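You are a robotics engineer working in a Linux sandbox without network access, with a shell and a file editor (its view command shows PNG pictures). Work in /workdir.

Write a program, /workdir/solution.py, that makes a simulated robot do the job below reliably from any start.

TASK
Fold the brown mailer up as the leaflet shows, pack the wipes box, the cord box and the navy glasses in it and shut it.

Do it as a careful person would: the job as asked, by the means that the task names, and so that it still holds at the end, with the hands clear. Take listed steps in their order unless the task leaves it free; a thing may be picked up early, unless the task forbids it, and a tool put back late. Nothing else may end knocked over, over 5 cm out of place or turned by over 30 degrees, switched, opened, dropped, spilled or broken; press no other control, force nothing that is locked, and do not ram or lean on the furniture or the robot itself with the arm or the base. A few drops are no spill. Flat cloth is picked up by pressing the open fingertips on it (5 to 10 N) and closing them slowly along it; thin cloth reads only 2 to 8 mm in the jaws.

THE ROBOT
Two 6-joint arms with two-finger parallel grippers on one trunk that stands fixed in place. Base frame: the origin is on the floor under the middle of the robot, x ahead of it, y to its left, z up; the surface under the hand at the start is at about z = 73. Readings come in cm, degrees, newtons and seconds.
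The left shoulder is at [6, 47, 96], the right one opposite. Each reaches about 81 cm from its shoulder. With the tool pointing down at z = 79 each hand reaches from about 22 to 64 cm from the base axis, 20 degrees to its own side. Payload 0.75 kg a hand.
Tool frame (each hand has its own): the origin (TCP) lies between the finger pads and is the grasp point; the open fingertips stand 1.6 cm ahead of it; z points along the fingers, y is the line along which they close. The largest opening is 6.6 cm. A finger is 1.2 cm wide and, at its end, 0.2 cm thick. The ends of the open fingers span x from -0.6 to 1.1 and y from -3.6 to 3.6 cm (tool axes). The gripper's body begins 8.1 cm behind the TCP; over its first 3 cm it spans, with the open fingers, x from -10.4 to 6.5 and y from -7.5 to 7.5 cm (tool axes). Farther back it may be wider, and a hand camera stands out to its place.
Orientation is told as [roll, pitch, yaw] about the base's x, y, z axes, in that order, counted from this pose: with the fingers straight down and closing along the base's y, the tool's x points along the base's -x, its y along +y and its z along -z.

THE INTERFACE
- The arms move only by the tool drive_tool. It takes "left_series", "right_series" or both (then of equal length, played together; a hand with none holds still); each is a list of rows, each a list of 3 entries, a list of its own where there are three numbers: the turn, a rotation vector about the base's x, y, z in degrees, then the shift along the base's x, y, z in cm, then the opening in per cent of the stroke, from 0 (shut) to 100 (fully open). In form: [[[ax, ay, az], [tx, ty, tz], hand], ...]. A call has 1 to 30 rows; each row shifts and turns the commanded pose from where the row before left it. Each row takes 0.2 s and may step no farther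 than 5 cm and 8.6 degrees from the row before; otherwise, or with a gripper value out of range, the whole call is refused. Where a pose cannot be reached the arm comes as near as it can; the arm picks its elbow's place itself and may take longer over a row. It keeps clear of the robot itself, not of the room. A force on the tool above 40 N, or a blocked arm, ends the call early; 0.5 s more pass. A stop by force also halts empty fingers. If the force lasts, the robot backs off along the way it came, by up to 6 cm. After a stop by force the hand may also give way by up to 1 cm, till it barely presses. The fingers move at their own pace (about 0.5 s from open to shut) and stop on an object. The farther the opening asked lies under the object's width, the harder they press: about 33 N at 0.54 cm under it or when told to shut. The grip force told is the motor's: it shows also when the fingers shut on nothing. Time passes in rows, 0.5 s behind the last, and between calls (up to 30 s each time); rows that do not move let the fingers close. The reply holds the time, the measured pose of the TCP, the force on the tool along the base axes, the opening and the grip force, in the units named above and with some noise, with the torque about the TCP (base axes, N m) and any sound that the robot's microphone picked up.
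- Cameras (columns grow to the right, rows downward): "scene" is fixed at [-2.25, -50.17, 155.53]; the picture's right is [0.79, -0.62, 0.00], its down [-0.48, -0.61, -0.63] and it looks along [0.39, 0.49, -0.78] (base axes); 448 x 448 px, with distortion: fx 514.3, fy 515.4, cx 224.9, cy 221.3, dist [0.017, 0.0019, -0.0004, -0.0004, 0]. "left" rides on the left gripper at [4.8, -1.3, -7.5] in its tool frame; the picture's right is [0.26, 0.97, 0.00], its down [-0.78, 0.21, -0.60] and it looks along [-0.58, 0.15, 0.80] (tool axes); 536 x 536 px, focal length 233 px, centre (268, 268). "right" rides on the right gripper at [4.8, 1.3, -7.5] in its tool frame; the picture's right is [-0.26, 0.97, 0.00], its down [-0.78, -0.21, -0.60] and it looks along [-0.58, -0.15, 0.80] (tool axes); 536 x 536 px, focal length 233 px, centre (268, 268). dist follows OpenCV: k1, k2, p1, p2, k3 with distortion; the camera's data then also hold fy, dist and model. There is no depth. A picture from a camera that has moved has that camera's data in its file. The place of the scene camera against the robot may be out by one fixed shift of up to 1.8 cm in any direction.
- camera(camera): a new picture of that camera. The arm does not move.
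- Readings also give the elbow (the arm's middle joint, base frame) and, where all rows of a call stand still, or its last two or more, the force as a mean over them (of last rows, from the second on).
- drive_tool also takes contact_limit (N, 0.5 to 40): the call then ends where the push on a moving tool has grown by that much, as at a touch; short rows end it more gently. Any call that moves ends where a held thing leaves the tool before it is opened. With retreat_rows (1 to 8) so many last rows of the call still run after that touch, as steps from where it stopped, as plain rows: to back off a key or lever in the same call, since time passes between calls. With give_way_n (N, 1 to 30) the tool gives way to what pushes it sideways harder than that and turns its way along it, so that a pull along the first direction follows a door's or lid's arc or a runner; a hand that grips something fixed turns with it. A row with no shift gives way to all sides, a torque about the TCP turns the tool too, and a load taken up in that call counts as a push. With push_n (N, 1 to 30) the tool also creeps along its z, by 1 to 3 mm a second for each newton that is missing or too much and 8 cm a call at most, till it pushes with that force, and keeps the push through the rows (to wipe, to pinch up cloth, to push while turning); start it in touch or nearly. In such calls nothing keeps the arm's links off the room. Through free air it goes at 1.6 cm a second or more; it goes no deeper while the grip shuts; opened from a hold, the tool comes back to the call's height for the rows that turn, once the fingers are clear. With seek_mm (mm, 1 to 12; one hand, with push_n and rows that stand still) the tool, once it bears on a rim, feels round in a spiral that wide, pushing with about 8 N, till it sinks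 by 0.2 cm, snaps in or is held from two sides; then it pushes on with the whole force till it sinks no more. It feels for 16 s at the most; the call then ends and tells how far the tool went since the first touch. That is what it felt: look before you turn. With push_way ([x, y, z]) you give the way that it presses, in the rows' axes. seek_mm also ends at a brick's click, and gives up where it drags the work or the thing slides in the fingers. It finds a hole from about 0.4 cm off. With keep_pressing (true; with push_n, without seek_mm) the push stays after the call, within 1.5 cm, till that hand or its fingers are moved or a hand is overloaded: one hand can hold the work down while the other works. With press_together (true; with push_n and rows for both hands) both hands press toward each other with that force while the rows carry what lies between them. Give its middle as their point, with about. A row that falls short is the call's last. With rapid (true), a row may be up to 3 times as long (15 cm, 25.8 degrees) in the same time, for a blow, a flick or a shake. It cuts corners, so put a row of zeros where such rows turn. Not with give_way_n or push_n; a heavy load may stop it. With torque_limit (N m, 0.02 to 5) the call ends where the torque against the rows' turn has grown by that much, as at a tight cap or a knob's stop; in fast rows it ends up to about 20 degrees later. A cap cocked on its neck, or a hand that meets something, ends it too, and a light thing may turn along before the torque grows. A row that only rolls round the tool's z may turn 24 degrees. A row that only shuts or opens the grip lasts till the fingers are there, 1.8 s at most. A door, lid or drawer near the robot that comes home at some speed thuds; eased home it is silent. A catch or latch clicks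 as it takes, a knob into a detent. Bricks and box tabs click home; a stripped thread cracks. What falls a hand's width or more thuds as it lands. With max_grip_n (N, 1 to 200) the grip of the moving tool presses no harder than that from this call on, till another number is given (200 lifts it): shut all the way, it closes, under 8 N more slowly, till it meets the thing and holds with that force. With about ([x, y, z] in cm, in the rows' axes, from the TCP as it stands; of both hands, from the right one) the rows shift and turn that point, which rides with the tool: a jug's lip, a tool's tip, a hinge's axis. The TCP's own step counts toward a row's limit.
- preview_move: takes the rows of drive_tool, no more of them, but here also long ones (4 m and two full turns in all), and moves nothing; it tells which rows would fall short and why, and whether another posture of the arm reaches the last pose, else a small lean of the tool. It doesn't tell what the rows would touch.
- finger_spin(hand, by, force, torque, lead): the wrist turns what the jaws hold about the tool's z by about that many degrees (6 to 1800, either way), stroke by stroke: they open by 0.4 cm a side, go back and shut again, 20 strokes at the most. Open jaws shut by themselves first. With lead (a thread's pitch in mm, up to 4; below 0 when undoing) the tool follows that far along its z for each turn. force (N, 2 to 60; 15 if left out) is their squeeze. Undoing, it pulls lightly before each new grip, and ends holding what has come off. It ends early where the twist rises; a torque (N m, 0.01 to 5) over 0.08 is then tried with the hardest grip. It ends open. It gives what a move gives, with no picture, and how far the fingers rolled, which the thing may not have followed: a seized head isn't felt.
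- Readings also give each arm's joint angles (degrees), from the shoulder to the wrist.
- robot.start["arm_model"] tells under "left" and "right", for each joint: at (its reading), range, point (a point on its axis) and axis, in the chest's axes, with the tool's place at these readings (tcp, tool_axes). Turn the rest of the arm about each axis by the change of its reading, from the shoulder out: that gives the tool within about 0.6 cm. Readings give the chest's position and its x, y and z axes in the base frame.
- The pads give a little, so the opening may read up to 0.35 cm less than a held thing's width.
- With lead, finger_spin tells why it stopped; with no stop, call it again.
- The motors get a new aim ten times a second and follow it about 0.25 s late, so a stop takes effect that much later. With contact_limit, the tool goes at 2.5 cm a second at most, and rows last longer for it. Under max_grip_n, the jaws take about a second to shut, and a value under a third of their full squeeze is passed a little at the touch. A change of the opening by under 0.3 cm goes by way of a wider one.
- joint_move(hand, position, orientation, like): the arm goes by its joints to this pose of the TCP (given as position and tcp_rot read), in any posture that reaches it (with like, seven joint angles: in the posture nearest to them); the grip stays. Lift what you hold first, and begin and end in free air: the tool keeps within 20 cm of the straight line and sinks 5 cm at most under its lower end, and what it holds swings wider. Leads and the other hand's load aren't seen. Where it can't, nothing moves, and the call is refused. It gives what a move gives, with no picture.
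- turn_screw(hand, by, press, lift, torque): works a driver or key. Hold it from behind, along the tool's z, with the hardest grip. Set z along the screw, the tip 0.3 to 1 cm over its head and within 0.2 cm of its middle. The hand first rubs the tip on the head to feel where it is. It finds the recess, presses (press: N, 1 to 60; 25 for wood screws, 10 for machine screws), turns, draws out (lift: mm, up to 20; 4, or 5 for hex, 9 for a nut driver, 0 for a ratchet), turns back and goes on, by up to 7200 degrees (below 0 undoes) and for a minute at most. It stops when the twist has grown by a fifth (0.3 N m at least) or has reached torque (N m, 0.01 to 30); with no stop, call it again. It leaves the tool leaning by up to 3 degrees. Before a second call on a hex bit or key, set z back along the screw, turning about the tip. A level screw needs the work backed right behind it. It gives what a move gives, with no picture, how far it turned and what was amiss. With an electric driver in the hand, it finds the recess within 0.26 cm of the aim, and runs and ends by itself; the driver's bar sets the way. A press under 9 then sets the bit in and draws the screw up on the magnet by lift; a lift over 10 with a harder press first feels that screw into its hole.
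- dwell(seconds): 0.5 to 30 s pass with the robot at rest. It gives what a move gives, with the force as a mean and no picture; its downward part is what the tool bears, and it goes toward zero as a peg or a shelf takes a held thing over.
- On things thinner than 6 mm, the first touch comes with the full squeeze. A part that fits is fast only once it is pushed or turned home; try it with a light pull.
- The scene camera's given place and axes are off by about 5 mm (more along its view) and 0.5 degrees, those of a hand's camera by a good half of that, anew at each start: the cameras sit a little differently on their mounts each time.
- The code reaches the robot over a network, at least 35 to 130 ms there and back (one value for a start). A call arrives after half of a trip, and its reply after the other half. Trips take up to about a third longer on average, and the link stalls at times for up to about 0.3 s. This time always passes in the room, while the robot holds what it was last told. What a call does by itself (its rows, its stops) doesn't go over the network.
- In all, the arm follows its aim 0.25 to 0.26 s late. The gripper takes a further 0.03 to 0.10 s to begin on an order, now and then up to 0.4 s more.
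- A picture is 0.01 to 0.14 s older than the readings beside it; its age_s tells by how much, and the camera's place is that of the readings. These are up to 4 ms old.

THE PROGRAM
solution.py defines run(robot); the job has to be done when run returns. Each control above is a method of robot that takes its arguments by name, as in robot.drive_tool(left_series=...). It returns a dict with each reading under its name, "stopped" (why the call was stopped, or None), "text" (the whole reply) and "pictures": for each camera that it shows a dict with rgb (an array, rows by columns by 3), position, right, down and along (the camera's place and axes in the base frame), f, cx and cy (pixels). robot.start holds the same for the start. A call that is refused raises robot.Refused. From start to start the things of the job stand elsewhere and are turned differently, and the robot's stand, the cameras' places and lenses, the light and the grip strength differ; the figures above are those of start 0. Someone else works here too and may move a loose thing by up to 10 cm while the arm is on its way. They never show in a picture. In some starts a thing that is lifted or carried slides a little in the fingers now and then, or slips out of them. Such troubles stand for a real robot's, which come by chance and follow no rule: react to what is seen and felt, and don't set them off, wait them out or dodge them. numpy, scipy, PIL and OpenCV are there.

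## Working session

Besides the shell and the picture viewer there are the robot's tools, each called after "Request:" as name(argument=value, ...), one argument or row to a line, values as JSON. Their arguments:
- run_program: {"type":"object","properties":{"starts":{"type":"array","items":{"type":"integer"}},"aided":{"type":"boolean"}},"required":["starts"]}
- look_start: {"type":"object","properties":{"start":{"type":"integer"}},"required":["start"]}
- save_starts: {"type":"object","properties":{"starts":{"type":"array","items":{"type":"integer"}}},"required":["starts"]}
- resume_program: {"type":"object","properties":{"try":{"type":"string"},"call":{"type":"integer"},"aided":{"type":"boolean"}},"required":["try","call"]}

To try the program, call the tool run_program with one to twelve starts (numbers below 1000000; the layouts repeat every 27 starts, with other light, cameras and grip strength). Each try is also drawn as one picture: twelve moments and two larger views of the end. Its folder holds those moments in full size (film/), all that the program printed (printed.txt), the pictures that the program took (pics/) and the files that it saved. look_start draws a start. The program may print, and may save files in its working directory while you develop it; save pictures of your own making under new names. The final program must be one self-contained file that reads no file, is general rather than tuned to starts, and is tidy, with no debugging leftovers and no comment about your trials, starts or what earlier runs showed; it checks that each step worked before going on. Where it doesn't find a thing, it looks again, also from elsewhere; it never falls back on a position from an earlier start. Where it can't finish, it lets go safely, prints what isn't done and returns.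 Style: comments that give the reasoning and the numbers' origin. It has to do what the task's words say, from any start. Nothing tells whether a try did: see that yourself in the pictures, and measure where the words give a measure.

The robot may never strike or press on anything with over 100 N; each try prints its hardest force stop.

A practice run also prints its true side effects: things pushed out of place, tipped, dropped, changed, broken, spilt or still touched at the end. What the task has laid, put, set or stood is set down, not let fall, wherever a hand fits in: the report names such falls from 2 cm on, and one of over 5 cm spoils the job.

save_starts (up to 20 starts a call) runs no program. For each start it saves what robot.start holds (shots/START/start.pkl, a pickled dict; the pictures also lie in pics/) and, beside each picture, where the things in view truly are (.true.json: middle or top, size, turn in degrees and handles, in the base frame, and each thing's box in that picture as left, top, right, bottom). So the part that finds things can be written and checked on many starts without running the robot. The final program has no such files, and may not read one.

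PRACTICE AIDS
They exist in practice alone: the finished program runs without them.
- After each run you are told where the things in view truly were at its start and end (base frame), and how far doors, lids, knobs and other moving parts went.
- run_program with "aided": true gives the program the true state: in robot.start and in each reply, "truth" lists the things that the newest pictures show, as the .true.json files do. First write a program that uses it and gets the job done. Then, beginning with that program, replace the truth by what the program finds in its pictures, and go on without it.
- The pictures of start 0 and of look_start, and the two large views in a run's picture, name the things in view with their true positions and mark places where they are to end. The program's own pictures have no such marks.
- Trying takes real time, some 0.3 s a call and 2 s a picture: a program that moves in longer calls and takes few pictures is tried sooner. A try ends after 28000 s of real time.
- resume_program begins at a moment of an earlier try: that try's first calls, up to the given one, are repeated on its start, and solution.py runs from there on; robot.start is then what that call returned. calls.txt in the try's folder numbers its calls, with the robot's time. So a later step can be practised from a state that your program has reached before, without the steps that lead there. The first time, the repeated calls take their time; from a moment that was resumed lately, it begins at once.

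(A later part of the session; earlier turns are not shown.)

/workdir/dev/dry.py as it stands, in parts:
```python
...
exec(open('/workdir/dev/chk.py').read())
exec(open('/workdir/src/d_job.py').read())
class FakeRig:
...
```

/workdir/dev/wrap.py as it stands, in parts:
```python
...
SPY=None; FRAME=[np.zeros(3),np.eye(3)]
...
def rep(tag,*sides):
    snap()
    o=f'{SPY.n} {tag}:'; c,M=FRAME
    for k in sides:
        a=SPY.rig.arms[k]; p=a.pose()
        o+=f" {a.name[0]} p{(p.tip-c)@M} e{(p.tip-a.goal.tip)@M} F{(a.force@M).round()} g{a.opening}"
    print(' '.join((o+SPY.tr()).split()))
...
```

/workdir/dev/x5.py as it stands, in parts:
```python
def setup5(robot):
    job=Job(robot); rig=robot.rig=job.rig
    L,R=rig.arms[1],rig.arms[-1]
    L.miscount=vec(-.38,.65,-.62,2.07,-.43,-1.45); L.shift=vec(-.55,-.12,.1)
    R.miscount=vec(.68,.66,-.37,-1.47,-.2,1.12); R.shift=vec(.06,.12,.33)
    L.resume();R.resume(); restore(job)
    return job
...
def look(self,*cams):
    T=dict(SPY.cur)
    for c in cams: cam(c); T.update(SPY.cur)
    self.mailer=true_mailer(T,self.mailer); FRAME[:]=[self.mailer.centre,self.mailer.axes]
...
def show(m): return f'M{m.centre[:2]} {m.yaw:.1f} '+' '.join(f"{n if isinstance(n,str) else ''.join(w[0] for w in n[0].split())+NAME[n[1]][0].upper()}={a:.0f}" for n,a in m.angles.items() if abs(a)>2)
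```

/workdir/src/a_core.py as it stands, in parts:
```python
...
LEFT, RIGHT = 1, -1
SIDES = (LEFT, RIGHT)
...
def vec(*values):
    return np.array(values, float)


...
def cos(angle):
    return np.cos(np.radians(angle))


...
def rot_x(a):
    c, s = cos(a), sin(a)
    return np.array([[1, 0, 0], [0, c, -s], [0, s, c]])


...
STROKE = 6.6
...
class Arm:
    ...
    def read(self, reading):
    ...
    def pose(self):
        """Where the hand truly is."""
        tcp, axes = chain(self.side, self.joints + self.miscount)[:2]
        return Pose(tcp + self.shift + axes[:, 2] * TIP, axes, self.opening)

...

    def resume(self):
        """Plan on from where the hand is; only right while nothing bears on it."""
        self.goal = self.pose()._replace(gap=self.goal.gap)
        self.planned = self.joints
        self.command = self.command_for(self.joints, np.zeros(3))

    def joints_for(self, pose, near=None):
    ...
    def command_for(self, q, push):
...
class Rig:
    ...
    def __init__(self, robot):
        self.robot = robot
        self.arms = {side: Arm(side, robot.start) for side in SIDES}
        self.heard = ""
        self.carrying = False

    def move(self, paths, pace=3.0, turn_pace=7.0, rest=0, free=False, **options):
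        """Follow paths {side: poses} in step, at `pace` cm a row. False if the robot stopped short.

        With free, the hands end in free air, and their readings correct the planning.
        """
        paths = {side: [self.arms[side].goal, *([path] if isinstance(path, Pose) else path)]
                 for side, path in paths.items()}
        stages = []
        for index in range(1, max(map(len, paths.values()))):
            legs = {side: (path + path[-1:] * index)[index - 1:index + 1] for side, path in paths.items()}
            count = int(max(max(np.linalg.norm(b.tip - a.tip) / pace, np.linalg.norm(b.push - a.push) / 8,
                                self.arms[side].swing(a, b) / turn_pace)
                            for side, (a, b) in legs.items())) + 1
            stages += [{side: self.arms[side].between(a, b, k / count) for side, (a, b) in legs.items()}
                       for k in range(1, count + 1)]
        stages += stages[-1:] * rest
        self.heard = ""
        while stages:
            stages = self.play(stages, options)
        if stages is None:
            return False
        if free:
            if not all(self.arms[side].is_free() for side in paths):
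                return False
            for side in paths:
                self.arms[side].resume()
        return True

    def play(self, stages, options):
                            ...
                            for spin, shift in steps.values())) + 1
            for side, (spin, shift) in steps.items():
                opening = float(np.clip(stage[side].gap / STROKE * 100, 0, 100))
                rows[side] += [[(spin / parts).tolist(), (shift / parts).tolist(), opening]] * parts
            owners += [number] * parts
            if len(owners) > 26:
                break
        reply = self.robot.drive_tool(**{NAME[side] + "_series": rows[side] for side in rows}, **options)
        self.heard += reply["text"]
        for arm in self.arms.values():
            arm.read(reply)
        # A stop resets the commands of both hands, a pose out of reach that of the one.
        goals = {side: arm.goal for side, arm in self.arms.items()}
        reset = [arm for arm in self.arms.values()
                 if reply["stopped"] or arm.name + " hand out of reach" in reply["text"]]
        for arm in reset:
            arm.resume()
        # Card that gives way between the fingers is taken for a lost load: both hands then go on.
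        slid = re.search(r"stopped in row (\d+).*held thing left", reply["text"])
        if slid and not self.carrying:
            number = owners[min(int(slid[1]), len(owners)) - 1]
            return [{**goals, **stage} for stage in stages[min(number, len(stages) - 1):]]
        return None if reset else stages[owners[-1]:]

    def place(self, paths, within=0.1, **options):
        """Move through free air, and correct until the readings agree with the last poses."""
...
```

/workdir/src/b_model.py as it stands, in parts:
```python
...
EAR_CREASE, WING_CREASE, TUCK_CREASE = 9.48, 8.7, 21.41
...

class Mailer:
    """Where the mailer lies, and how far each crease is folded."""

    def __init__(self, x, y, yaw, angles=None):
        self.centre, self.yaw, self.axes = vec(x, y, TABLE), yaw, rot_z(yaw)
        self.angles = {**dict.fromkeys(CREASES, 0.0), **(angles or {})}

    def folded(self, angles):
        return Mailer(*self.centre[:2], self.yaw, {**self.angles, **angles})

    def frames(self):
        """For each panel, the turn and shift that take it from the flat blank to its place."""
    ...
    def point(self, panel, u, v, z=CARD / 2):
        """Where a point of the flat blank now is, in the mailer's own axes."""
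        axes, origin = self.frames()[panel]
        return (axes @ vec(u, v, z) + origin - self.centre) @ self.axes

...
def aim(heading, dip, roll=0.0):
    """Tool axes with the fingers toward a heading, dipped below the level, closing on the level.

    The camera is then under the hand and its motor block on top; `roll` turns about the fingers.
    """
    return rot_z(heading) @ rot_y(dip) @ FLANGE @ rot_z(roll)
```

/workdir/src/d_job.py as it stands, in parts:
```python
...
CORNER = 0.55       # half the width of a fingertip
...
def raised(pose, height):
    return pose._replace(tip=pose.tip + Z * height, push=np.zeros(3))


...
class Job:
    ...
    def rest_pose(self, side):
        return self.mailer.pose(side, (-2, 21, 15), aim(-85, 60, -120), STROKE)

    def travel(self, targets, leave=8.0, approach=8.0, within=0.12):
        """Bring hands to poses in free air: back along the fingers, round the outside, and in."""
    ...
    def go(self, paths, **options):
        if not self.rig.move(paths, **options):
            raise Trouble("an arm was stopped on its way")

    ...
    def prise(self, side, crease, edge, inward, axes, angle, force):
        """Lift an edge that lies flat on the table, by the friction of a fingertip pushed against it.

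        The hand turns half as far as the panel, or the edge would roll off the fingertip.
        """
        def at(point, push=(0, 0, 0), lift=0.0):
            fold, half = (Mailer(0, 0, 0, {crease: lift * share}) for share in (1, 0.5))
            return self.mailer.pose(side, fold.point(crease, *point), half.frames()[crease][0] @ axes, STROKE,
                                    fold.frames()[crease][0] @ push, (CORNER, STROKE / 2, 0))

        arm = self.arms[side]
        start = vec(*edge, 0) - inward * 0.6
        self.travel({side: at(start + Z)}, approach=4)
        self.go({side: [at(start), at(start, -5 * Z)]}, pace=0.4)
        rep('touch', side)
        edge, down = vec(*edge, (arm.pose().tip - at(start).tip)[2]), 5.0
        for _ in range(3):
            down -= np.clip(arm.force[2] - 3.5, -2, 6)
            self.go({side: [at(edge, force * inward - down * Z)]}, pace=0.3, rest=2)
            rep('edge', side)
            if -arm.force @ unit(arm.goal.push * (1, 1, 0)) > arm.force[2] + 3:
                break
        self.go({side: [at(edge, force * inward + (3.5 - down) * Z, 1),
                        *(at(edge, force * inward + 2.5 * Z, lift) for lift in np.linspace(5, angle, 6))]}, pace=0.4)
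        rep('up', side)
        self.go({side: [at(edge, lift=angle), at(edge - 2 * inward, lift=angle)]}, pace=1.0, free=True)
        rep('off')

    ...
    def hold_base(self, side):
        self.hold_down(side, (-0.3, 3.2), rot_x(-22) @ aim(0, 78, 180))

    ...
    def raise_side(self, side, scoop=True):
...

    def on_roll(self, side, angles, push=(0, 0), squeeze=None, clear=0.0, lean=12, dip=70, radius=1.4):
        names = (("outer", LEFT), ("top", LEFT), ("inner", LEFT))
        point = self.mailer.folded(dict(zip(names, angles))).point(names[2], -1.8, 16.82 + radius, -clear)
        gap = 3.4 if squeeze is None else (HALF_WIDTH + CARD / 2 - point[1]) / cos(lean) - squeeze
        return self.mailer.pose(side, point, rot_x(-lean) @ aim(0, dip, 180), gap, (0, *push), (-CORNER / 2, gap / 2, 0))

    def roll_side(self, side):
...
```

```bash
cd /workdir
python3 - <<'P'
import re
s=open('src/a_core.py').read()
s=s.replace('''    def resume(self):
        """Plan on from where the hand is; only right while nothing bears on it."""
        self.goal = self.pose()._replace(gap=self.goal.gap)
        self.planned = self.joints
        self.command = self.command_for(self.joints, np.zeros(3))
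''','''    def resume(self, push=np.zeros(3)):
        """Plan on from where the hand is, exerting that force."""
        self.goal = self.pose()._replace(gap=self.goal.gap, push=push)
        self.planned = self.joints
        self.command = self.command_for(self.joints, push)
''')
s=s.replace('''        self.heard += reply["text"]
        for arm in self.arms.values():
            arm.read(reply)
''','''        self.heard += reply["text"]
        still = {side: (arm.read_tcp, arm.read_axes) for side, arm in self.arms.items()
                 if all(np.linalg.norm(row[1]) < 0.01 for row in rows.get(side, ()))}
        for arm in self.arms.values():
            arm.read(reply)
''')
s=s.replace('''        for arm in reset:
            arm.resume()
''','''        for arm in reset:
            arm.resume(-arm.force)
            arm.command = still.get(arm.side, arm.command)
''')
s=s.replace('''        self.heard = ""
        while stages''','''        while stages''').replace('''        self.heard = ""
''','''        self.clicks = 0
''').replace('''self.heard += reply["text"]''','''self.clicks += reply["text"].count("click")''')
open('src/a_core.py','w').write(s)
s=open('src/d_job.py').read()
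s+='''        self.go({side: [self.on_roll(side, (90, 80, 55), (-1, -9), 0)]}, pace=0.3, rest=1)
        rep('pressed', side)
        self.go({side: [self.arms[side].goal._replace(gap=1.5)]}, rest=2)
        rep('1.5', side)

    def astride(self, side, height, gap, force=0.0, v=EAR_CREASE):
        return self.mailer.pose(side, (0.8 - 0.25 * height, v, height), aim(0, 70, 180), gap, -force * Z)

    def lock_side(self, side):
        self.go({side: [self.astride(side, 5.2, 2.4), self.astride(side, 3.0, 2.4)]}, pace=0.5)
        rep('down', side)
        self.rig.place({side: self.astride(side, 3.0, 2.4)}, within=0.2)
        rep('down', side)
        self.go({side: self.astride(side, 3.0, 0.7)}, rest=3)
        rep('pinched', side)
        self.go({side: [self.astride(side, 3.0, 0.7, 12), self.astride(side, 0.9, 0.7, 12)]}, pace=0.3, rest=1)
        rep('slid', side)
        self.go({side: self.astride(side, 0.9, 0.7, 0)}, rest=1)
        self.go({side: self.astride(side, 0.9, 3.5)}, rest=2)
        rep('open', side)
        self.rig.place({side: [self.astride(side, 7.8, 3.5), self.astride(side, 7.8, 0, v=9.3)]})
        self.go({side: [self.astride(side, 6.8, 0, force, 9.3) for force in (0, 14)]}, pace=0.4, rest=2)
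        rep('top', side)
        self.go({side: [self.astride(side, 6.8, 0, 0, 9.3), self.astride(side, 8.5, 0)]}, free=True)
        rep('off', side)
'''
open('src/d_job.py','w').write(s)
P
cat > dev/e30.py <<'E'
def main(robot):
    self=job=setup5(robot); job.look(); side=-1
    self.go({-1:raised(self.arms[-1].goal,8)},free=True)
    self.travel({-1:self.rest_pose(-1)},leave=0,approach=0,within=2)
    job.hold_base(1); job.look('scene','left')
    job.prise(side,('inner',1),(-2.3,22.95),-Y,rot_x(-10)@aim(0,84),52,8)
    job.look('scene','right'); rep(show(job.mailer))
    if job.mailer.angles['inner',side]<5: return
    job.raise_side(side); job.look('left','scene'); rep(show(job.mailer))
    job.roll_side(side); job.lock_side(side)
    job.look('left')
    self.go({1:raised(self.arms[1].goal,8)},free=True)
    self.travel({s:self.rest_pose(s) for s in SIDES},leave=0,approach=0,within=2)
    job.look('left','right','scene'); rep(show(job.mailer))
E
./mk e30 48 219
./d "start(Mailer(36.5,1.9,5,{'back':91,'front':88,'lid':-15,**EARS(85),('outer',1):90,('top',1):79,('inner',1):100})); job.hold_base(1); job.raise_side(-1); job.mailer=job.mailer.folded({('outer',-1):42,('top',-1):28,('inner',-1):15}); job.roll_side(-1);job.mailer=job.mailer.folded(SIDEW(90)); job.lock_side(-1)"
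```

```text
-- 65
-- off
-- 50
-- 116
-- pressed
-- 1.5
[ 0.9 -9.4 3. ] hands 1.5 rail/rail
-- down
-- down
[ 0.9 -9.4 3. ] fin+1/front ear=-0.8 fin+1/outer=-2.2 fin-1/inner=-2.2 hands 1.5 rail/rail
-- pinched
[ 1.4 -9.4 0.9] fin+1/back ear=-0.5 fin+1/front ear=-0.9 fin+1/outer=-3.1 fin-1/inner=-3.1 hands 1.5 rail/rail
-- slid
[ 1.4 -9.4 0.9] hands 1.5 rail/rail
-- open
-- top
-- off
```

Request:
resume_program(
  try="048_start5",
  call=219,
  aided=true,
)

```text
start 5: the program ran to its end; ended at 499 s after 17 calls; force stops 0; side effects: order box is still touched; picture: runs/049_start5/film.png
truly, at the start (base frame, cm): brown mailer middle [33.8, 1.3, 73.1], turned -87.0 degrees; wipes box middle [56.7, -19.9, 73.8], turned 136.0 degrees; brown mailer inside top [34.2, 1.4, 73.3], turned -87.0 degrees; cord box middle [57.9, 21.3, 73.8], turned 0.0 degrees; navy glasses middle [33.9, -26.8, 74.3], turned -11.0 degrees; brown mailer left outer wall middle [33.1, 14.3, 73.1], turned to -0.0 degrees (shut 90.0, open 0.0); brown mailer left back ear middle [41.3, 13.5, 73.1], turned to 0.0 degrees (shut 90.0, open 0.0); brown mailer left wall top middle [32.9, 17.8, 73.1], turned to -0.0 degrees (shut 90.0, open 0.0); brown mailer back wall middle [42.1, 1.8, 73.1], turned to -0.0 degrees (shut 90.0, open 0.0); brown mailer left front ear middle [25.0, 12.6, 73.1], turned to -0.0 degrees (shut 90.0, open 0.0); brown mailer front wall middle [25.5, 0.9, 73.1], turned to -0.0 degrees (shut 90.0, open 0.0); navy glasses right temple middle [33.5, -25.9, 73.8], turned to 87.6 degrees (shut 88.0, open 0.0); brown mailer left inner wall middle [32.7, 21.2, 73.1], turned to -0.0 degrees (shut 90.0, open 0.0); navy glasses left temple middle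 [34.5, -26.0, 73.2], turned to 85.0 degrees (shut 85.0, open 0.0); brown mailer left lid wing middle [49.6, 13.2, 73.1], turned to 0.0 degrees (shut 90.0, open 0.0); orange sunglasses middle [39.6, -44.9, 73.9], turned -87.0 degrees
truly, at the end (base frame, cm): brown mailer middle [36.0, 1.4, 73.1], turned -86.0 degrees; wipes box middle [56.7, -19.9, 73.8], turned 136.0 degrees; brown mailer inside top [36.4, 1.4, 73.3], turned -86.0 degrees; cord box middle [57.9, 21.3, 73.8], turned 0.0 degrees; navy glasses middle [33.9, -26.8, 74.3], turned -11.0 degrees; brown mailer left inner wall middle [35.3, 10.5, 76.5], turned to 100.9 degrees (shut 90.0, open 0.0); brown mailer left outer wall middle [35.2, 11.2, 76.3], turned to 89.7 degrees (shut 90.0, open 0.0); brown mailer back wall middle [41.0, 1.8, 76.3], turned to 91.2 degrees (shut 90.0, open 0.0); brown mailer left wall top middle [35.3, 10.9, 79.5], turned to 78.4 degrees (shut 90.0, open 0.0); brown mailer right inner wall middle [37.5, -18.4, 73.2], turned to -0.4 degrees (shut 90.0, open 0.0); brown mailer front wall middle [30.7, 1.0, 76.3], turned to 87.6 degrees (shut 90.0, open 0.0); brown mailer right wall top middle [37.2, -15.0, 73.2], turned to -0.5 degrees (shut 90.0, open 0.0); brown mailer right outer wall middle [37.0, -11.6, 73.2], turned to 0.8 degrees (shut 90.0, open 0.0); brown mailer right front ear middle [33.7, -8.5, 76.2], turned to 83.7 degrees (shut 90.0, open 0.0); brown mailer right back ear middle [39.6, -8.4, 76.1], turned to 77.1 degrees (shut 90.0, open 0.0); navy glasses right temple middle [33.5, -25.9, 73.8], turned to 87.6 degrees (shut 88.0, open 0.0)
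truly, parts that move: brown mailer left outer wall turns from 90 (shut) to 0 (open) degrees: -0 at the start, -0 to 90.4 on the way, 89.7 at the end; brown mailer left back ear turns from 90 (shut) to 0 (open) degrees: 0 at the start, 0 to 90.2 on the way, 89.5 at the end; brown mailer left wall top turns from 90 (shut) to 0 (open) degrees: -0 at the start, -0 to 79.5 on the way, 78.4 at the end; brown mailer back wall turns from 90 (shut) to 0 (open) degrees: -0 at the start, -0 to 91.2 on the way, 91.2 at the end; brown mailer left front ear turns from 90 (shut) to 0 (open) degrees: -0 at the start, -0 to -0 on the way, -0 at the end; brown mailer front wall turns from 90 (shut) to 0 (open) degrees: -0 at the start, -0 to 88.6 on the way, 87.6 at the end; navy glasses right temple turns from 88 (shut) to 0 (open) degrees: 87.6 at the start, 87.6 to 87.6 on the way, 87.6 at the end; brown mailer left inner wall turns from 90 (shut) to 0 (open) degrees: -0 at the start, -0 to 106.8 on the way, 100.9 at the end
231 touch: r p[ -1.73 -20.28 0.8 ] e[0.03 0.03 0.17] F[-4. -3. 14.] g6.4 | M[36.0, 1.4, 73.1] 4 t0 bw=91 fw=88 liw=101 low=90 lwt=78 rfe=84
232 edge: r p[ -1.73 -19.6 0.84] e[0.02 0.11 0.04] F[-2. -9. 1.] g6.55 | M[36.0, 1.4, 73.1] 4 t0 bw=91 fw=88 liw=101 low=90 lwt=78 rfe=84
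233 up: r p[ -2.28 -16.12 4.03] e[-0.53 1.27 -0.11] F[-3. -2. 1.] g6.4 | M[36.0, 1.4, 73.1] 4 t0 bw=91 fw=88 liw=101 low=90 lwt=78 rbe=77 rfe=84
234 off: | M[36.0, 1.4, 73.1] 4 t0 bw=91 fw=88 liw=101 low=90 lwt=78 rbe=77 rfe=84
236 M[35.96 1.4 ] 4.3 front=88 back=91 lid=-16 beL=90 feL=89 oL=90 tL=78 iL=101 beR=77 feR=84: | M[36.0, 1.4, 73.1] 4 t0 bw=91 fw=88 liw=101 low=90 lwt=78 rbe=77 rfe=84
```

```bash
cd /workdir && cat > dev/e31.py <<'E'
def main(robot):
    self=job=setup5(robot); job.look(); side=-1; crease=('inner',1); inward=-Y; arm=self.arms[side]
    def st(tag):
        T=SPY.cur; a=[T.get('brown mailer right '+n,{}).get('now',np.nan) for n in('outer wall','wall top','inner wall')]
        m=job.mailer.folded(dict(zip((('outer',-1),('top',-1),('inner',-1)),a))); e=m.point(('inner',-1),-2.3,-22.95,0)
        p=arm.pose(); t=(p.tip+p.axes@vec(CORNER,-arm.opening/2,0)-m.centre)@m.axes
        print(tag,np.array(a),'edge',e[1:],'tip',t[1:],'F',(arm.force@m.axes).round(),arm.opening)
    for lean,force,zs in((10,8,0),(20,6,0),(3,8,0),(20,11,0)):
        axes=rot_x(-lean)@aim(0,84)
        def at(point, push=(0, 0, 0), lift=0.0):
            fold, half = (Mailer(0, 0, 0, {crease: lift * share}) for share in (1, 0.5))
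            return self.mailer.pose(side, fold.point(crease, *point), half.frames()[crease][0] @ axes, STROKE,
                                    fold.frames()[crease][0] @ push, (CORNER, STROKE / 2, 0))
        print('--',lean,force)
        edge=(-2.3,22.95); start = vec(*edge, 0) - inward * 0.6
        self.rig.place({side: [at(start+2*Z),at(start + Z)]})
        self.go({side: [at(start), at(start, -3 * Z)]}, pace=0.4,rest=2); st('touch')
        edge= vec(*edge, (arm.pose().tip - at(start).tip)[2]); down=3-(arm.force[2]-5)
        self.go({side: [at(edge, force * inward - down * Z)]}, pace=0.3, rest=2); st('edge')
        for l in(1,3,6,10,14):
            self.go({side: [at(edge, force * inward + 2.5*Z,l)]}, pace=0.3); st(l)
        self.go({side: [at(edge, force * inward,3),at(edge-inward+Z)]}, pace=0.5,free=True)
E
./mk e31 49 236
```

```text
(no output)
```

Request:
resume_program(
  try="049_start5",
  call=236,
  aided=true,
)

```text
start 5: the program ran to its end; ended at 550 s after 42 calls; force stops 0; side effects: order box is still touched; picture: runs/050_start5/film.png
truly, at the start (base frame, cm): brown mailer middle [33.8, 1.3, 73.1], turned -87.0 degrees; wipes box middle [56.7, -19.9, 73.8], turned 136.0 degrees; brown mailer inside top [34.2, 1.4, 73.3], turned -87.0 degrees; cord box middle [57.9, 21.3, 73.8], turned 0.0 degrees; navy glasses middle [33.9, -26.8, 74.3], turned -11.0 degrees; brown mailer left outer wall middle [33.1, 14.3, 73.1], turned to -0.0 degrees (shut 90.0, open 0.0); brown mailer left back ear middle [41.3, 13.5, 73.1], turned to 0.0 degrees (shut 90.0, open 0.0); brown mailer left wall top middle [32.9, 17.8, 73.1], turned to -0.0 degrees (shut 90.0, open 0.0); brown mailer back wall middle [42.1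, 1.8, 73.1], turned to -0.0 degrees (shut 90.0, open 0.0); brown mailer left front ear middle [25.0, 12.6, 73.1], turned to -0.0 degrees (shut 90.0, open 0.0); brown mailer front wall middle [25.5, 0.9, 73.1], turned to -0.0 degrees (shut 90.0, open 0.0); navy glasses right temple middle [33.5, -25.9, 73.8], turned to 87.6 degrees (shut 88.0, open 0.0); brown mailer left inner wall middle [32.7, 21.2, 73.1], turned to -0.0 degrees (shut 90.0, open 0.0); navy glasses left temple middle [34.5, -26.0, 73.2], turned to 85.0 degrees (shut 85.0, open 0.0); brown mailer left lid wing middle [49.6, 13.2, 73.1], turned to 0.0 degrees (shut 90.0, open 0.0); orange sunglasses middle [39.6, -44.9, 73.9], turned -87.0 degrees
truly, at the end (base frame, cm): brown mailer middle [36.0, 1.5, 73.1], turned -86.0 degrees; wipes box middle [56.7, -19.9, 73.8], turned 136.0 degrees; brown mailer inside top [36.4, 1.5, 73.3], turned -86.0 degrees; cord box middle [57.9, 21.3, 73.8], turned 0.0 degrees; navy glasses middle [33.9, -26.8, 74.3], turned -11.0 degrees; brown mailer right inner wall middle [37.6, -18.4, 73.4], turned to 1.1 degrees (shut 90.0, open 0.0); brown mailer left inner wall middle [35.3, 10.6, 76.5], turned to 100.9 degrees (shut 90.0, open 0.0); brown mailer left outer wall middle [35.2, 11.3, 76.3], turned to 89.7 degrees (shut 90.0, open 0.0); brown mailer back wall middle [41.1, 1.9, 76.3], turned to 91.1 degrees (shut 90.0, open 0.0); brown mailer right wall top middle [37.3, -15.0, 73.2], turned to 1.0 degrees (shut 90.0, open 0.0); navy glasses right temple middle [33.5, -25.9, 73.8], turned to 87.6 degrees (shut 88.0, open 0.0); navy glasses left temple middle [34.5, -26.0, 73.2], turned to 85.0 degrees (shut 85.0, open 0.0); brown mailer left wall top middle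 [35.3, 10.9, 79.5], turned to 78.3 degrees (shut 90.0, open 0.0); brown mailer front wall middle [30.7, 1.0, 76.3], turned to 87.5 degrees (shut 90.0, open 0.0); brown mailer right outer wall middle [37.0, -11.5, 73.2], turned to 0.6 degrees (shut 90.0, open 0.0); brown mailer lid middle [42.3, 1.9, 84.3], turned to -15.7 degrees (shut 90.0, open 0.0)
truly, parts that move: brown mailer left outer wall turns from 90 (shut) to 0 (open) degrees: -0 at the start, -0 to 89.7 on the way, 89.7 at the end; brown mailer left back ear turns from 90 (shut) to 0 (open) degrees: 0 at the start, 0 to 89.5 on the way, 89.5 at the end; brown mailer left wall top turns from 90 (shut) to 0 (open) degrees: -0 at the start, -0 to 78.4 on the way, 78.3 at the end; brown mailer back wall turns from 90 (shut) to 0 (open) degrees: -0 at the start, -0 to 91.2 on the way, 91.1 at the end; brown mailer left front ear turns from 90 (shut) to 0 (open) degrees: -0 at the start, -0 to -0 on the way, -0 at the end; brown mailer front wall turns from 90 (shut) to 0 (open) degrees: -0 at the start, -0 to 87.6 on the way, 87.5 at the end; navy glasses right temple turns from 88 (shut) to 0 (open) degrees: 87.6 at the start, 87.6 to 87.6 on the way, 87.6 at the end; brown mailer left inner wall turns from 90 (shut) to 0 (open) degrees: -0 at the start, -0 to 100.9 on the way, 100.9 at the end
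-- 10 8
touch [ 0.8 -0.5 -0.4] edge [-22.95   0.08] tip [-23.34   0.18] F [-2. -3.  7.] 6.45
edge [ 0.7 -0.5 -0.4] edge [-22.95   0.06] tip [-22.82   0.22] F [-2. -8.  1.] 6.53
1 [ 1.1 -0.5 -0.4] edge [-22.95   0.15] tip [-22.81   0.31] F [-3. -9. -2.] 6.55
3 [ 2.2 -0.5 -0.4] edge [-22.95   0.4 ] tip [-22.8    0.54] F [-2. -9. -1.] 6.55
6 [2.8 0.6 0.3] edge [-22.94   0.74] tip [-22.77   0.89] F [-3. -9. -1.] 6.55
10 [2.8 2.4 2.2] edge [-22.91   1.16] tip [-22.76   1.27] F [-4. -8.  0.] 6.55
14 [-0.   7.5  7.6] edge [-22.77   1.69] tip [-22.6    1.84] F [-4. -9.  2.] 6.55
-- 20 6
touch [0.6 1.1 1.2] edge [-22.95   0.4 ] tip [-23.54   0.2 ] F [-3. -4. 15.] 6.38
edge [1.  1.1 1.2] edge [-22.95   0.49] tip [-22.73   0.38] F [-4. -9.  1.] 6.55
1 [1.1 1.1 1.2] edge [-22.95   0.51] tip [-22.75   0.4 ] F [-1. -6. -1.] 6.5
3 [1.7 1.1 1.2] edge [-22.94   0.65] tip [-22.75   0.51] F [-2. -6. -2.] 6.5
6 [2.6 2.1 1.8] edge [-22.92   1.04] tip [-22.72   0.89] F [-1. -5. -1.] 6.5
10 [2.7 3.6 3.3] edge [-22.88   1.4 ] tip [-22.68   1.25] F [-2. -6. -2.] 6.5
14 [2.7 5.5 5.2] edge [-22.8    1.82] tip [-22.59   1.66] F [-1. -7. -0.] 6.5
-- 3 8
touch [0.  1.1 1.2] edge [-22.95   0.26] tip [-23.37   0.14] F [-4. -2.  9.] 6.42
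edge [0.2 0.8 1. ] edge [-22.95   0.25] tip [-22.77   0.21] F [-2. -8.  1.] 6.53
1 [0.5 0.8 1. ] edge [-22.95   0.32] tip [-22.77   0.27] F [-3. -8.  1.] 6.53
3 [1.5 1.  1. ] edge [-22.94   0.57] tip [-22.79   0.5 ] F [-2. -8.  0.] 6.53
6 [2.2 2.  1.7] edge [-22.93   0.92] tip [-22.78   0.86] F [-4. -8.  1.] 6.55
10 [2.2 3.8 3.6] edge [-22.88   1.34] tip [-22.71   1.27] F [-3. -9.  1.] 6.55
14 [0.8 6.9 6.8] edge [-22.79   1.72] tip [-22.64   1.66] F [-3. -9.  2.] 6.55
-- 20 11
touch [0.8 1.  1. ] edge [-22.95   0.41] tip [-23.45   0.21] F [-2. -4. 16.] 6.38
edge [1. 1. 1.] edge [-22.95   0.46] tip [-22.72   0.4 ] F [ -4. -12.   0.] 6.6
1 [1.4 1.  1.1] edge [-22.95   0.56] tip [-22.72   0.48] F [-1. -9. -1.] 6.6
3 [1.7 1.2 1.1] edge [-22.94   0.65] tip [-22.73   0.61] F [-0. -9. -3.] 6.6
6 [1.8 2.7 2.5] edge [-22.92   1.  ] tip [-22.71   0.94] F [-1. -9. -0.] 6.6
10 [-0.   6.2  6.2] edge [-22.84   1.4 ] tip [-22.61   1.32] F [ -2. -10.  -1.] 6.6
14 [0.  8.2 8.3] edge [-22.73   1.85] tip [-22.5    1.78] F [-1. -9. -0.] 6.6
```

```bash
cd /workdir && python3 - <<'P'
s=open('src/d_job.py').read()
a=s.index("        start = vec(*edge, 0) - inward * 0.6"); b=s.index("        rep('up', side)")
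s=s[:a]+'''        start = vec(*edge, 0) - inward * 0.5
        self.travel({side: at(start + Z)}, approach=4)
        self.go({side: [at(start), at(start, -3 * Z)]}, pace=0.4)
        rep('touch', side)
        edge = vec(*edge, (arm.pose().tip - at(start).tip)[2])
        # The fingertip sticks on the table at first. Eased slowly, it slides to the edge before it rises.
        easing = [at(edge, force * inward + up * Z) for up in np.linspace(-8, 2.5, 12)]
        rising = [at(edge, force * inward + 2.5 * Z, lift) for lift in (*np.arange(0.5, 4, 0.5), *np.linspace(5, angle, 6))]
        self.go({side: easing + rising}, pace=0.4)
'''+s[b:]
open('src/d_job.py','w').write(s)
P
./mk e30 48 219
```

```text
(no output)
```

Request:
resume_program(
  try="048_start5",
  call=219,
  aided=true,
)

```text
start 5: the program ran to its end; ended at 539 s after 34 calls; force stops 1, the hardest at 47 N; side effects: order box is still touched; order box right side is still touched; order box right inner is still touched; picture: runs/051_start5/film.png
truly, at the start (base frame, cm): brown mailer middle [33.8, 1.3, 73.1], turned -87.0 degrees; wipes box middle [56.7, -19.9, 73.8], turned 136.0 degrees; brown mailer inside top [34.2, 1.4, 73.3], turned -87.0 degrees; cord box middle [57.9, 21.3, 73.8], turned 0.0 degrees; navy glasses middle [33.9, -26.8, 74.3], turned -11.0 degrees; brown mailer left outer wall middle [33.1, 14.3, 73.1], turned to -0.0 degrees (shut 90.0, open 0.0); brown mailer left back ear middle [41.3, 13.5, 73.1], turned to 0.0 degrees (shut 90.0, open 0.0); brown mailer left wall top middle [32.9, 17.8, 73.1], turned to -0.0 degrees (shut 90.0, open 0.0); brown mailer back wall middle [42.1, 1.8, 73.1], turned to -0.0 degrees (shut 90.0, open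 0.0); brown mailer left front ear middle [25.0, 12.6, 73.1], turned to -0.0 degrees (shut 90.0, open 0.0); brown mailer front wall middle [25.5, 0.9, 73.1], turned to -0.0 degrees (shut 90.0, open 0.0); navy glasses right temple middle [33.5, -25.9, 73.8], turned to 87.6 degrees (shut 88.0, open 0.0); brown mailer left inner wall middle [32.7, 21.2, 73.1], turned to -0.0 degrees (shut 90.0, open 0.0); navy glasses left temple middle [34.5, -26.0, 73.2], turned to 85.0 degrees (shut 85.0, open 0.0); brown mailer left lid wing middle [49.6, 13.2, 73.1], turned to 0.0 degrees (shut 90.0, open 0.0); orange sunglasses middle [39.6, -44.9, 73.9], turned -87.0 degrees
truly, at the end (base frame, cm): brown mailer middle [36.1, 1.4, 73.1], turned -85.0 degrees; wipes box middle [56.7, -19.9, 73.8], turned 136.0 degrees; brown mailer inside top [36.5, 1.4, 73.3], turned -85.0 degrees; cord box middle [57.9, 21.3, 73.8], turned 0.0 degrees; navy glasses middle [33.6, -27.1, 74.3], turned -12.0 degrees; brown mailer right wall top middle [36.9, -8.2, 79.5], turned to 81.2 degrees (shut 90.0, open 0.0); brown mailer right inner wall middle [36.6, -4.9, 79.1], turned to 18.4 degrees (shut 90.0, open 0.0); brown mailer right outer wall middle [36.9, -8.5, 76.3], turned to 88.9 degrees (shut 90.0, open 0.0); brown mailer left inner wall middle [35.4, 10.5, 76.5], turned to 101.7 degrees (shut 90.0, open 0.0); brown mailer right back ear middle [39.9, -7.9, 76.3], turned to 89.3 degrees (shut 90.0, open 0.0); brown mailer left outer wall middle [35.3, 11.2, 76.3], turned to 89.7 degrees (shut 90.0, open 0.0); brown mailer left back ear middle [38.4, 11.1, 76.3], turned to 89.4 degrees (shut 90.0, open 0.0); brown mailer right front ear middle [33.9, -8.4, 76.3], turned to 89.3 degrees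 (shut 90.0, open 0.0); brown mailer back wall middle [41.4, 1.8, 76.3], turned to 86.8 degrees (shut 90.0, open 0.0); brown mailer left wall top middle [35.3, 10.8, 79.5], turned to 77.5 degrees (shut 90.0, open 0.0); brown mailer right lid wing middle [44.1, -9.0, 84.2], turned to 0.0 degrees (shut 90.0, open 0.0)
truly, parts that move: brown mailer left outer wall turns from 90 (shut) to 0 (open) degrees: -0 at the start, -0 to 89.7 on the way, 89.7 at the end; brown mailer left back ear turns from 90 (shut) to 0 (open) degrees: 0 at the start, 0 to 89.5 on the way, 89.4 at the end; brown mailer left wall top turns from 90 (shut) to 0 (open) degrees: -0 at the start, -0 to 78.4 on the way, 77.5 at the end; brown mailer back wall turns from 90 (shut) to 0 (open) degrees: -0 at the start, -0 to 91.2 on the way, 86.8 at the end; brown mailer left front ear turns from 90 (shut) to 0 (open) degrees: -0 at the start, -0 to -0 on the way, -0 at the end; brown mailer front wall turns from 90 (shut) to 0 (open) degrees: -0 at the start, -0 to 87.6 on the way, 87.4 at the end; navy glasses right temple turns from 88 (shut) to 0 (open) degrees: 87.6 at the start, 87.6 to 87.7 on the way, 87.7 at the end; brown mailer left inner wall turns from 90 (shut) to 0 (open) degrees: -0 at the start, -0 to 101.7 on the way, 101.7 at the end
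.79] e[0.02 0.03 0.16] F[-5. -3. 13.] g6.45 | M[36.0, 1.3, 73.1] 4 t0 bw=91 fw=88 lbe=90 liw=101 low=90 lwt=78
232 up: r p[ -2. -16.48 3.97] e[-0.25 0.92 -0.17] F[-1. -1. 1.] g6.4 | M[36.0, 1.3, 73.1] 4 t0 bw=91 fw=88 lbe=90 liw=101 low=90 lwt=78 rbe=77 rfe=84 riw=11 rwt=-1
233 off: | M[36.0, 1.3, 73.1] 4 t0 bw=91 fw=88 lbe=90 liw=101 low=90 lwt=78 rbe=77 rfe=84 riw=11 rwt=-1
235 M[36.04 1.3 ] 4.3 front=88 back=91 lid=-16 beL=90 feL=89 oL=90 tL=78 iL=101 beR=77 feR=84 iR=11: | M[36.0, 1.3, 73.1] 4 t0 bw=91 fw=88 liw=101 low=90 lwt=78 rbe=77 rfe=84 riw=11 rwt=-1
240 65: r p[-1.13 -5.13 8.05] e[-0.63 -0.21 -0.54] F[-1. -1. 5.] g6.55 | M[36.0, 1.3, 73.1] 4 t0 bw=87 fw=88 liw=102 low=90 lwt=78 rbe=89 rfe=89 riw=26 row=85 rwt=88
241 off: r p[ -0.85 -19.59 9.13] e[0. 0. 0.] F[ 2. 1. -2.] g6.6 | M[36.0, 1.3, 73.1] 4 t0 bw=87 fw=88 liw=102 low=90 lwt=78 l=-16 riw=11 row=39 rwt=38
243 M[36.04 1.3 ] 4.3 front=88 back=87 lid=-16 beL=90 feL=89 oL=90 tL=78 iL=102 beR=77 feR=84 oR=39 tR=38 iR=11: | M[36.0, 1.3, 73.1] 4 t0 bw=87 fw=88 liw=102 low=90 lwt=78 l=-16 riw=11 row=39 rwt=38
247 50: r p[-1.58 -9.97 7.18] e[-0.05 -0.01 -0.14] F[-2. -3. 2.] g3.38 | M[36.0, 1.3, 73.1] 4 t0 bw=87 fw=88 liw=102 low=90 lwt=78 rbe=89 rfe=89 riw=16 row=85 rwt=62
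248 116: r p[-1.59 -8.72 6.74] e[-0.05 0.32 0.59] F[-4. -5. 20.] g2.15 | M[36.1, 1.3, 73.1] 4 t0 bw=87 fw=88 liw=102 low=90 lwt=78 rbe=90 rfe=90 riw=19 row=90 rwt=69
249 pressed: r p[-1.56 -8.76 6.71] e[-0.02 0.27 1.14] F[-7. -7. 28.] g2.05 | M[36.1, 1.3, 73.1] 4 t0 bw=87 fw=88 liw=102 low=90 lwt=78 rbe=90 rfe=90 riw=19 row=90 rwt=70
250 1.5: r p[-1.52 -8.91 6.68] e[0.03 0.12 1.11] F[ -8. -10. 29.] g1.68 | M[36.1, 1.3, 73.1] 4 t0 bw=87 fw=88 liw=102 low=90 lwt=78 rbe=91 rfe=91 riw=20 row=90 rwt=72
251 down: r p[ 1.71 -8.41 6.55] e[1.66 1.07 3.55] F[-7. -6. 28.] g2.52 | M[36.1, 1.3, 73.1] 4 t0 bw=87 fw=88 liw=102 low=90 lwt=78 rbe=90 rfe=90 riw=20 row=90 rwt=77
252 down: r p[ 1.73 -8.41 6.55] e[1.68 1.07 3.55] F[-7. -7. 29.] g2.52 | M[36.1, 1.3, 73.1] 5 t0 bw=87 fw=88 liw=102 low=90 lwt=78 rbe=90 rfe=90 riw=20 row=90 rwt=77
  # 253 ['stopped in row 1 (right hand): the force on the tool passed its limit at 47 N (the readings are from after the stop); the commanded pose is now the measured one']
253 ABORT an arm was stopped on its way: l p[0.74 3.8 0.21] e[0. 0. 0.] F[-1. 1. 22.] g0.0 r p[ 1.99 -8.81 6.58] e[0. 0. 0.] F[-8. -8. 31.] g2.02 | M[36.1, 1.4, 73.1] 5 t0 bw=87 fw=87 liw=102 low=90 lwt=78 rbe=89 rfe=89 riw=18 row=89 rwt=81
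```

```bash
cd /workdir && python3 - <<'P'
s=open('src/d_job.py').read()
a=s.index("    def on_roll(")
s=s[:a]+'''    def astride(self, side, inside, outside, height, force=0.0, lean=0.0, dip=72.0):
        """One fingertip on either side of a side wall, each given by its v."""
        gap = (outside - inside) / cos(lean)
        return self.mailer.pose(side, (0.4 - 0.25 * height, inside, height), rot_x(-lean) @ aim(0, dip, 180),
                                gap, -force * Z, (0, gap / 2, 0))

    def roll_side(self, side):
        def behind(angles, clear=0.0):
            bent = self.mailer.folded(dict(zip(strip(LEFT), angles)))
            _, v, z = bent.point(("inner", LEFT), 0, 18.5, -clear)
            return self.astride(side, v, v + 3.8, z, lean=14, dip=82)

        foot, top, inner = (self.mailer.angles[name] for name in strip(side))
        self.travel({side: behind((foot, top, inner), 3.5)}, leave=3, approach=0, within=0.15)
        self.go({side: [behind((55, top, inner), 0.6), behind((65, top + 5, inner)), behind((86, top + 15, inner + 5))]}, pace=0.7)
        rep('50', side)
        self.go({side: [self.astride(side, 7.3, 11.1, 6.8, 4, 8), self.astride(side, 7.2, 11.0, 5.5, 4, 4)]}, pace=0.4)
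        rep('5.5', side)
        self.go({side: [self.astride(side, 7.3, 10.8, 4.3, 3), self.astride(side, 8.1, 10.4, 3.3, 3)]}, pace=0.3)
        rep('3.3', side)
        self.go({side: self.astride(side, 9.13, 9.83, 2.6, 4)}, pace=0.2, rest=2)
        rep('pinched', side)
        self.go({side: [self.astride(side, 9.13, 9.83, z, 12) for z in (2.6, 0.9)]}, pace=0.3, rest=1)
        rep('slid', side)
        self.go({side: self.astride(side, 9.13, 9.83, 0.9)})
        self.go({side: self.astride(side, 7.8, 11.2, 0.9)}, rest=2)
        rep('open', side)
        self.go({side: self.astride(side, 7.8, 11.2, 8)}, free=True)

    def press_top(self, side):
        self.rig.place({side: self.astride(side, 9.35, 9.35, 8)}, rest=2)
        self.go({side: [self.astride(side, 9.35, 9.35, 6.8, force) for force in (0, 14)]}, pace=0.4, rest=2)
        rep('top', side)
        self.go({side: [self.astride(side, 9.35, 9.35, z) for z in (6.8, 8.5)]}, free=True)
        rep('off', side)
'''
open('src/d_job.py','w').write(s)
s=open('src/b_model.py').read()
s=s.replace('''

class Mailer:''','''

def strip(side):
    """The three panels that are rolled into a side wall."""
    return ("outer", side), ("top", side), ("inner", side)


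class Mailer:''')
open('src/b_model.py','w').write(s)
P
cat > dev/e32.py <<'E'
def main(robot):
    self=job=setup5(robot); job.look(); side=-1
    job.roll_side(side); job.look('left'); job.press_top(side)
    job.look('left')
    self.go({1:raised(self.arms[1].goal,8)},free=True)
    self.travel({s:self.rest_pose(s) for s in SIDES},leave=0,approach=0,within=2)
    job.look('left','right','scene'); rep(show(job.mailer))
E
./mk e32 51 243
```

```text
(no output)
```

Request:
resume_program(
  try="051_start5",
  call=243,
  aided=true,
)

```text
start 5: the program ran to its end; ended at 559 s after 24 calls; force stops 0; side effects: none; picture: runs/052_start5/film.png
truly, at the start (base frame, cm): brown mailer middle [33.8, 1.3, 73.1], turned -87.0 degrees; wipes box middle [56.7, -19.9, 73.8], turned 136.0 degrees; brown mailer inside top [34.2, 1.4, 73.3], turned -87.0 degrees; cord box middle [57.9, 21.3, 73.8], turned 0.0 degrees; navy glasses middle [33.9, -26.8, 74.3], turned -11.0 degrees; brown mailer left outer wall middle [33.1, 14.3, 73.1], turned to -0.0 degrees (shut 90.0, open 0.0); brown mailer left back ear middle [41.3, 13.5, 73.1], turned to 0.0 degrees (shut 90.0, open 0.0); brown mailer left wall top middle [32.9, 17.8, 73.1], turned to -0.0 degrees (shut 90.0, open 0.0); brown mailer back wall middle [42.1, 1.8, 73.1], turned to -0.0 degrees (shut 90.0, open 0.0); brown mailer left front ear middle [25.0, 12.6, 73.1], turned to -0.0 degrees (shut 90.0, open 0.0); brown mailer front wall middle [25.5, 0.9, 73.1], turned to -0.0 degrees (shut 90.0, open 0.0); navy glasses right temple middle [33.5, -25.9, 73.8], turned to 87.6 degrees (shut 88.0, open 0.0); brown mailer left inner wall middle [32.7, 21.2, 73.1], turned to -0.0 degrees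 (shut 90.0, open 0.0); navy glasses left temple middle [34.5, -26.0, 73.2], turned to 85.0 degrees (shut 85.0, open 0.0); brown mailer left lid wing middle [49.6, 13.2, 73.1], turned to 0.0 degrees (shut 90.0, open 0.0); orange sunglasses middle [39.6, -44.9, 73.9], turned -87.0 degrees
truly, at the end (base frame, cm): brown mailer middle [35.7, 2.1, 73.1], turned -85.0 degrees; wipes box middle [56.7, -19.9, 73.8], turned 136.0 degrees; brown mailer inside top [36.1, 2.1, 73.3], turned -85.0 degrees; cord box middle [57.9, 21.3, 73.8], turned 0.0 degrees; navy glasses middle [33.6, -27.1, 74.3], turned -12.0 degrees; brown mailer left lid wing middle [41.8, 13.7, 84.2], turned to -1.1 degrees (shut 90.0, open 0.0); brown mailer right wall top middle [37.0, -11.6, 78.4], turned to 54.7 degrees (shut 90.0, open 0.0); brown mailer right inner wall middle [36.7, -8.8, 80.3], turned to 43.7 degrees (shut 90.0, open 0.0); brown mailer left wall top middle [34.9, 11.6, 79.5], turned to 77.6 degrees (shut 90.0, open 0.0); brown mailer right lid wing middle [43.7, -8.2, 84.2], turned to 0.0 degrees (shut 90.0, open 0.0); navy glasses right temple middle [33.3, -26.1, 73.8], turned to 87.7 degrees (shut 88.0, open 0.0); brown mailer left outer wall middle [34.8, 11.9, 76.3], turned to 89.7 degrees (shut 90.0, open 0.0); brown mailer right outer wall middle [36.8, -9.7, 75.6], turned to 51.1 degrees (shut 90.0, open 0.0); navy glasses left temple middle [34.2, -26.3, 73.2], turned to 85.0 degrees (shut 85.0, open 0.0); brown mailer left front ear middle [31.9, 11.3, 76.2], turned to 89.4 degrees (shut 90.0, open 0.0); brown mailer left inner wall middle [34.9, 11.2, 76.5], turned to 101.6 degrees (shut 90.0, open 0.0)
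truly, parts that move: brown mailer left outer wall turns from 90 (shut) to 0 (open) degrees: -0 at the start, -0 to 89.7 on the way, 89.7 at the end; brown mailer left back ear turns from 90 (shut) to 0 (open) degrees: 0 at the start, 0 to 89.5 on the way, 89.4 at the end; brown mailer left wall top turns from 90 (shut) to 0 (open) degrees: -0 at the start, -0 to 78.4 on the way, 77.6 at the end; brown mailer back wall turns from 90 (shut) to 0 (open) degrees: -0 at the start, -0 to 91.2 on the way, 87.2 at the end; brown mailer left front ear turns from 90 (shut) to 0 (open) degrees: -0 at the start, -0 to 89.4 on the way, 89.4 at the end; brown mailer front wall turns from 90 (shut) to 0 (open) degrees: -0 at the start, -0 to 87.6 on the way, 87.6 at the end; navy glasses right temple turns from 88 (shut) to 0 (open) degrees: 87.6 at the start, 87.6 to 87.7 on the way, 87.7 at the end; brown mailer left inner wall turns from 90 (shut) to 0 (open) degrees: -0 at the start, -0 to 101.6 on the way, 101.6 at the end
247 50: r p[ -1.34 -10.07 7.44] e[0.2 0.11 0.17] F[-2. -3. 1.] g3.88 | M[36.0, 1.3, 73.1] 4 t0 bw=87 fw=88 lbe=89 liw=102 low=90 lwt=78 rbe=89 rfe=89 riw=15 row=85 rwt=56
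248 5.5: r p[-1.05 -8.89 5.27] e[-0.08 0.21 -0.09] F[-1. -2. 3.] g3.9 | M[36.1, 1.3, 73.1] 4 t0 bw=87 fw=88 lbe=89 liw=102 low=90 lwt=78 rbe=90 rfe=90 riw=24 row=90 rwt=96
249 3.3: r p[-0.49 -8.88 3.32] e[-0.07 0.37 0.02] F[-0. 1. 3.] g2.6 | M[36.1, 1.3, 73.1] 4 t0 bw=87 fw=88 lbe=89 liw=102 low=90 lwt=78 rbe=89 rfe=89 riw=58 row=89 rwt=98
250 pinched: r p[-0.48 -8.91 3.24] e[-0.23 0.57 0.64] F[-6. -4. 18.] g1.88 | M[36.1, 1.3, 73.1] 4 t0 bw=87 fw=88 lbe=89 liw=102 low=90 lwt=78 rbe=90 rfe=90 riw=72 row=90 rwt=90
251 slid: r p[-0.05 -8.81 2.43] e[-0.22 0.67 1.53] F[-13. -12. 33.] g2.02 | M[36.1, 1.3, 73.1] 4 t0 bw=87 fw=88 lbe=89 liw=102 low=90 lwt=78 rbe=90 rfe=90 riw=78 row=90 rwt=86
253 open: r p[ 0.35 -8.9 1.38] e[0.18 0.6 0.48] F[-1. 0. 1.] g3.42 | M[36.2, 1.4, 73.1] 5 t0 bw=87 fw=88 lbe=89 liw=102 low=90 lwt=78 rbe=89 rfe=89 riw=79 row=89 rwt=82
259 top: r p[-1.4 -9.5 6.66] e[-0.1 -0.15 -0.14] F[-1. 1. 16.] g0.0 | M[36.2, 1.4, 73.1] 5 t0 bw=87 fw=88 lbe=89 liw=102 low=90 lwt=78 rbe=83 rfe=84 riw=54 row=47 rwt=66
260 off: r p[-1.99 -9.68 8.2 ] e[0. 0. 0.] F[ 1. 1. -1.] g0.0 | M[36.2, 1.4, 73.1] 5 t0 bw=87 fw=88 lbe=89 liw=102 low=90 lwt=78 rbe=83 rfe=84 riw=46 row=48 rwt=57
267 M[35.7 2.1] 5.2 front=88 back=87 lid=-16 beL=89 feL=89 oL=90 tL=78 iL=102 beR=83 feR=84 oR=51 tR=55 iR=44: | M[35.7, 2.1, 73.1] 5 t0 lfe=89 liw=102 llw=-1 low=90 lwt=78 riw=44 row=51 rwt=55
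```

```bash
cd /workdir && python3 - <<'P'
s=open('src/d_job.py').read()
a=s.index("        self.go({side: [self.astride(side, 7.3, 10.8, 4.3, 3)"); b=s.index("        rep('open', side)")
s=s[:a]+'''        self.go({side: [self.astride(side, 7.1, 10.8, 4.3, 2), self.astride(side, 7.1, 10.7, 1.3, 1)]}, pace=0.6)
        rep('1.3', side)
        outward = self.mailer.axes @ vec(0, 8 * side, 3)
        self.go({side: self.astride(side, 9.13, 9.83, 1.8)._replace(push=outward)}, pace=0.15, rest=3)
        rep('pinched', side)
        self.go({side: [self.astride(side, 9.13, 9.83, z, 12) for z in (1.8, 0.6)]}, pace=0.3, rest=1)
        rep('slid', side)
        self.go({side: self.astride(side, 9.13, 9.83, 0.9)})
        self.go({side: self.astride(side, 7.8, 11.2, 0.9)}, rest=2)
'''+s[b:]
open('src/d_job.py','w').write(s)
P
./mk e32 51 243
```

```text
(no output)
```

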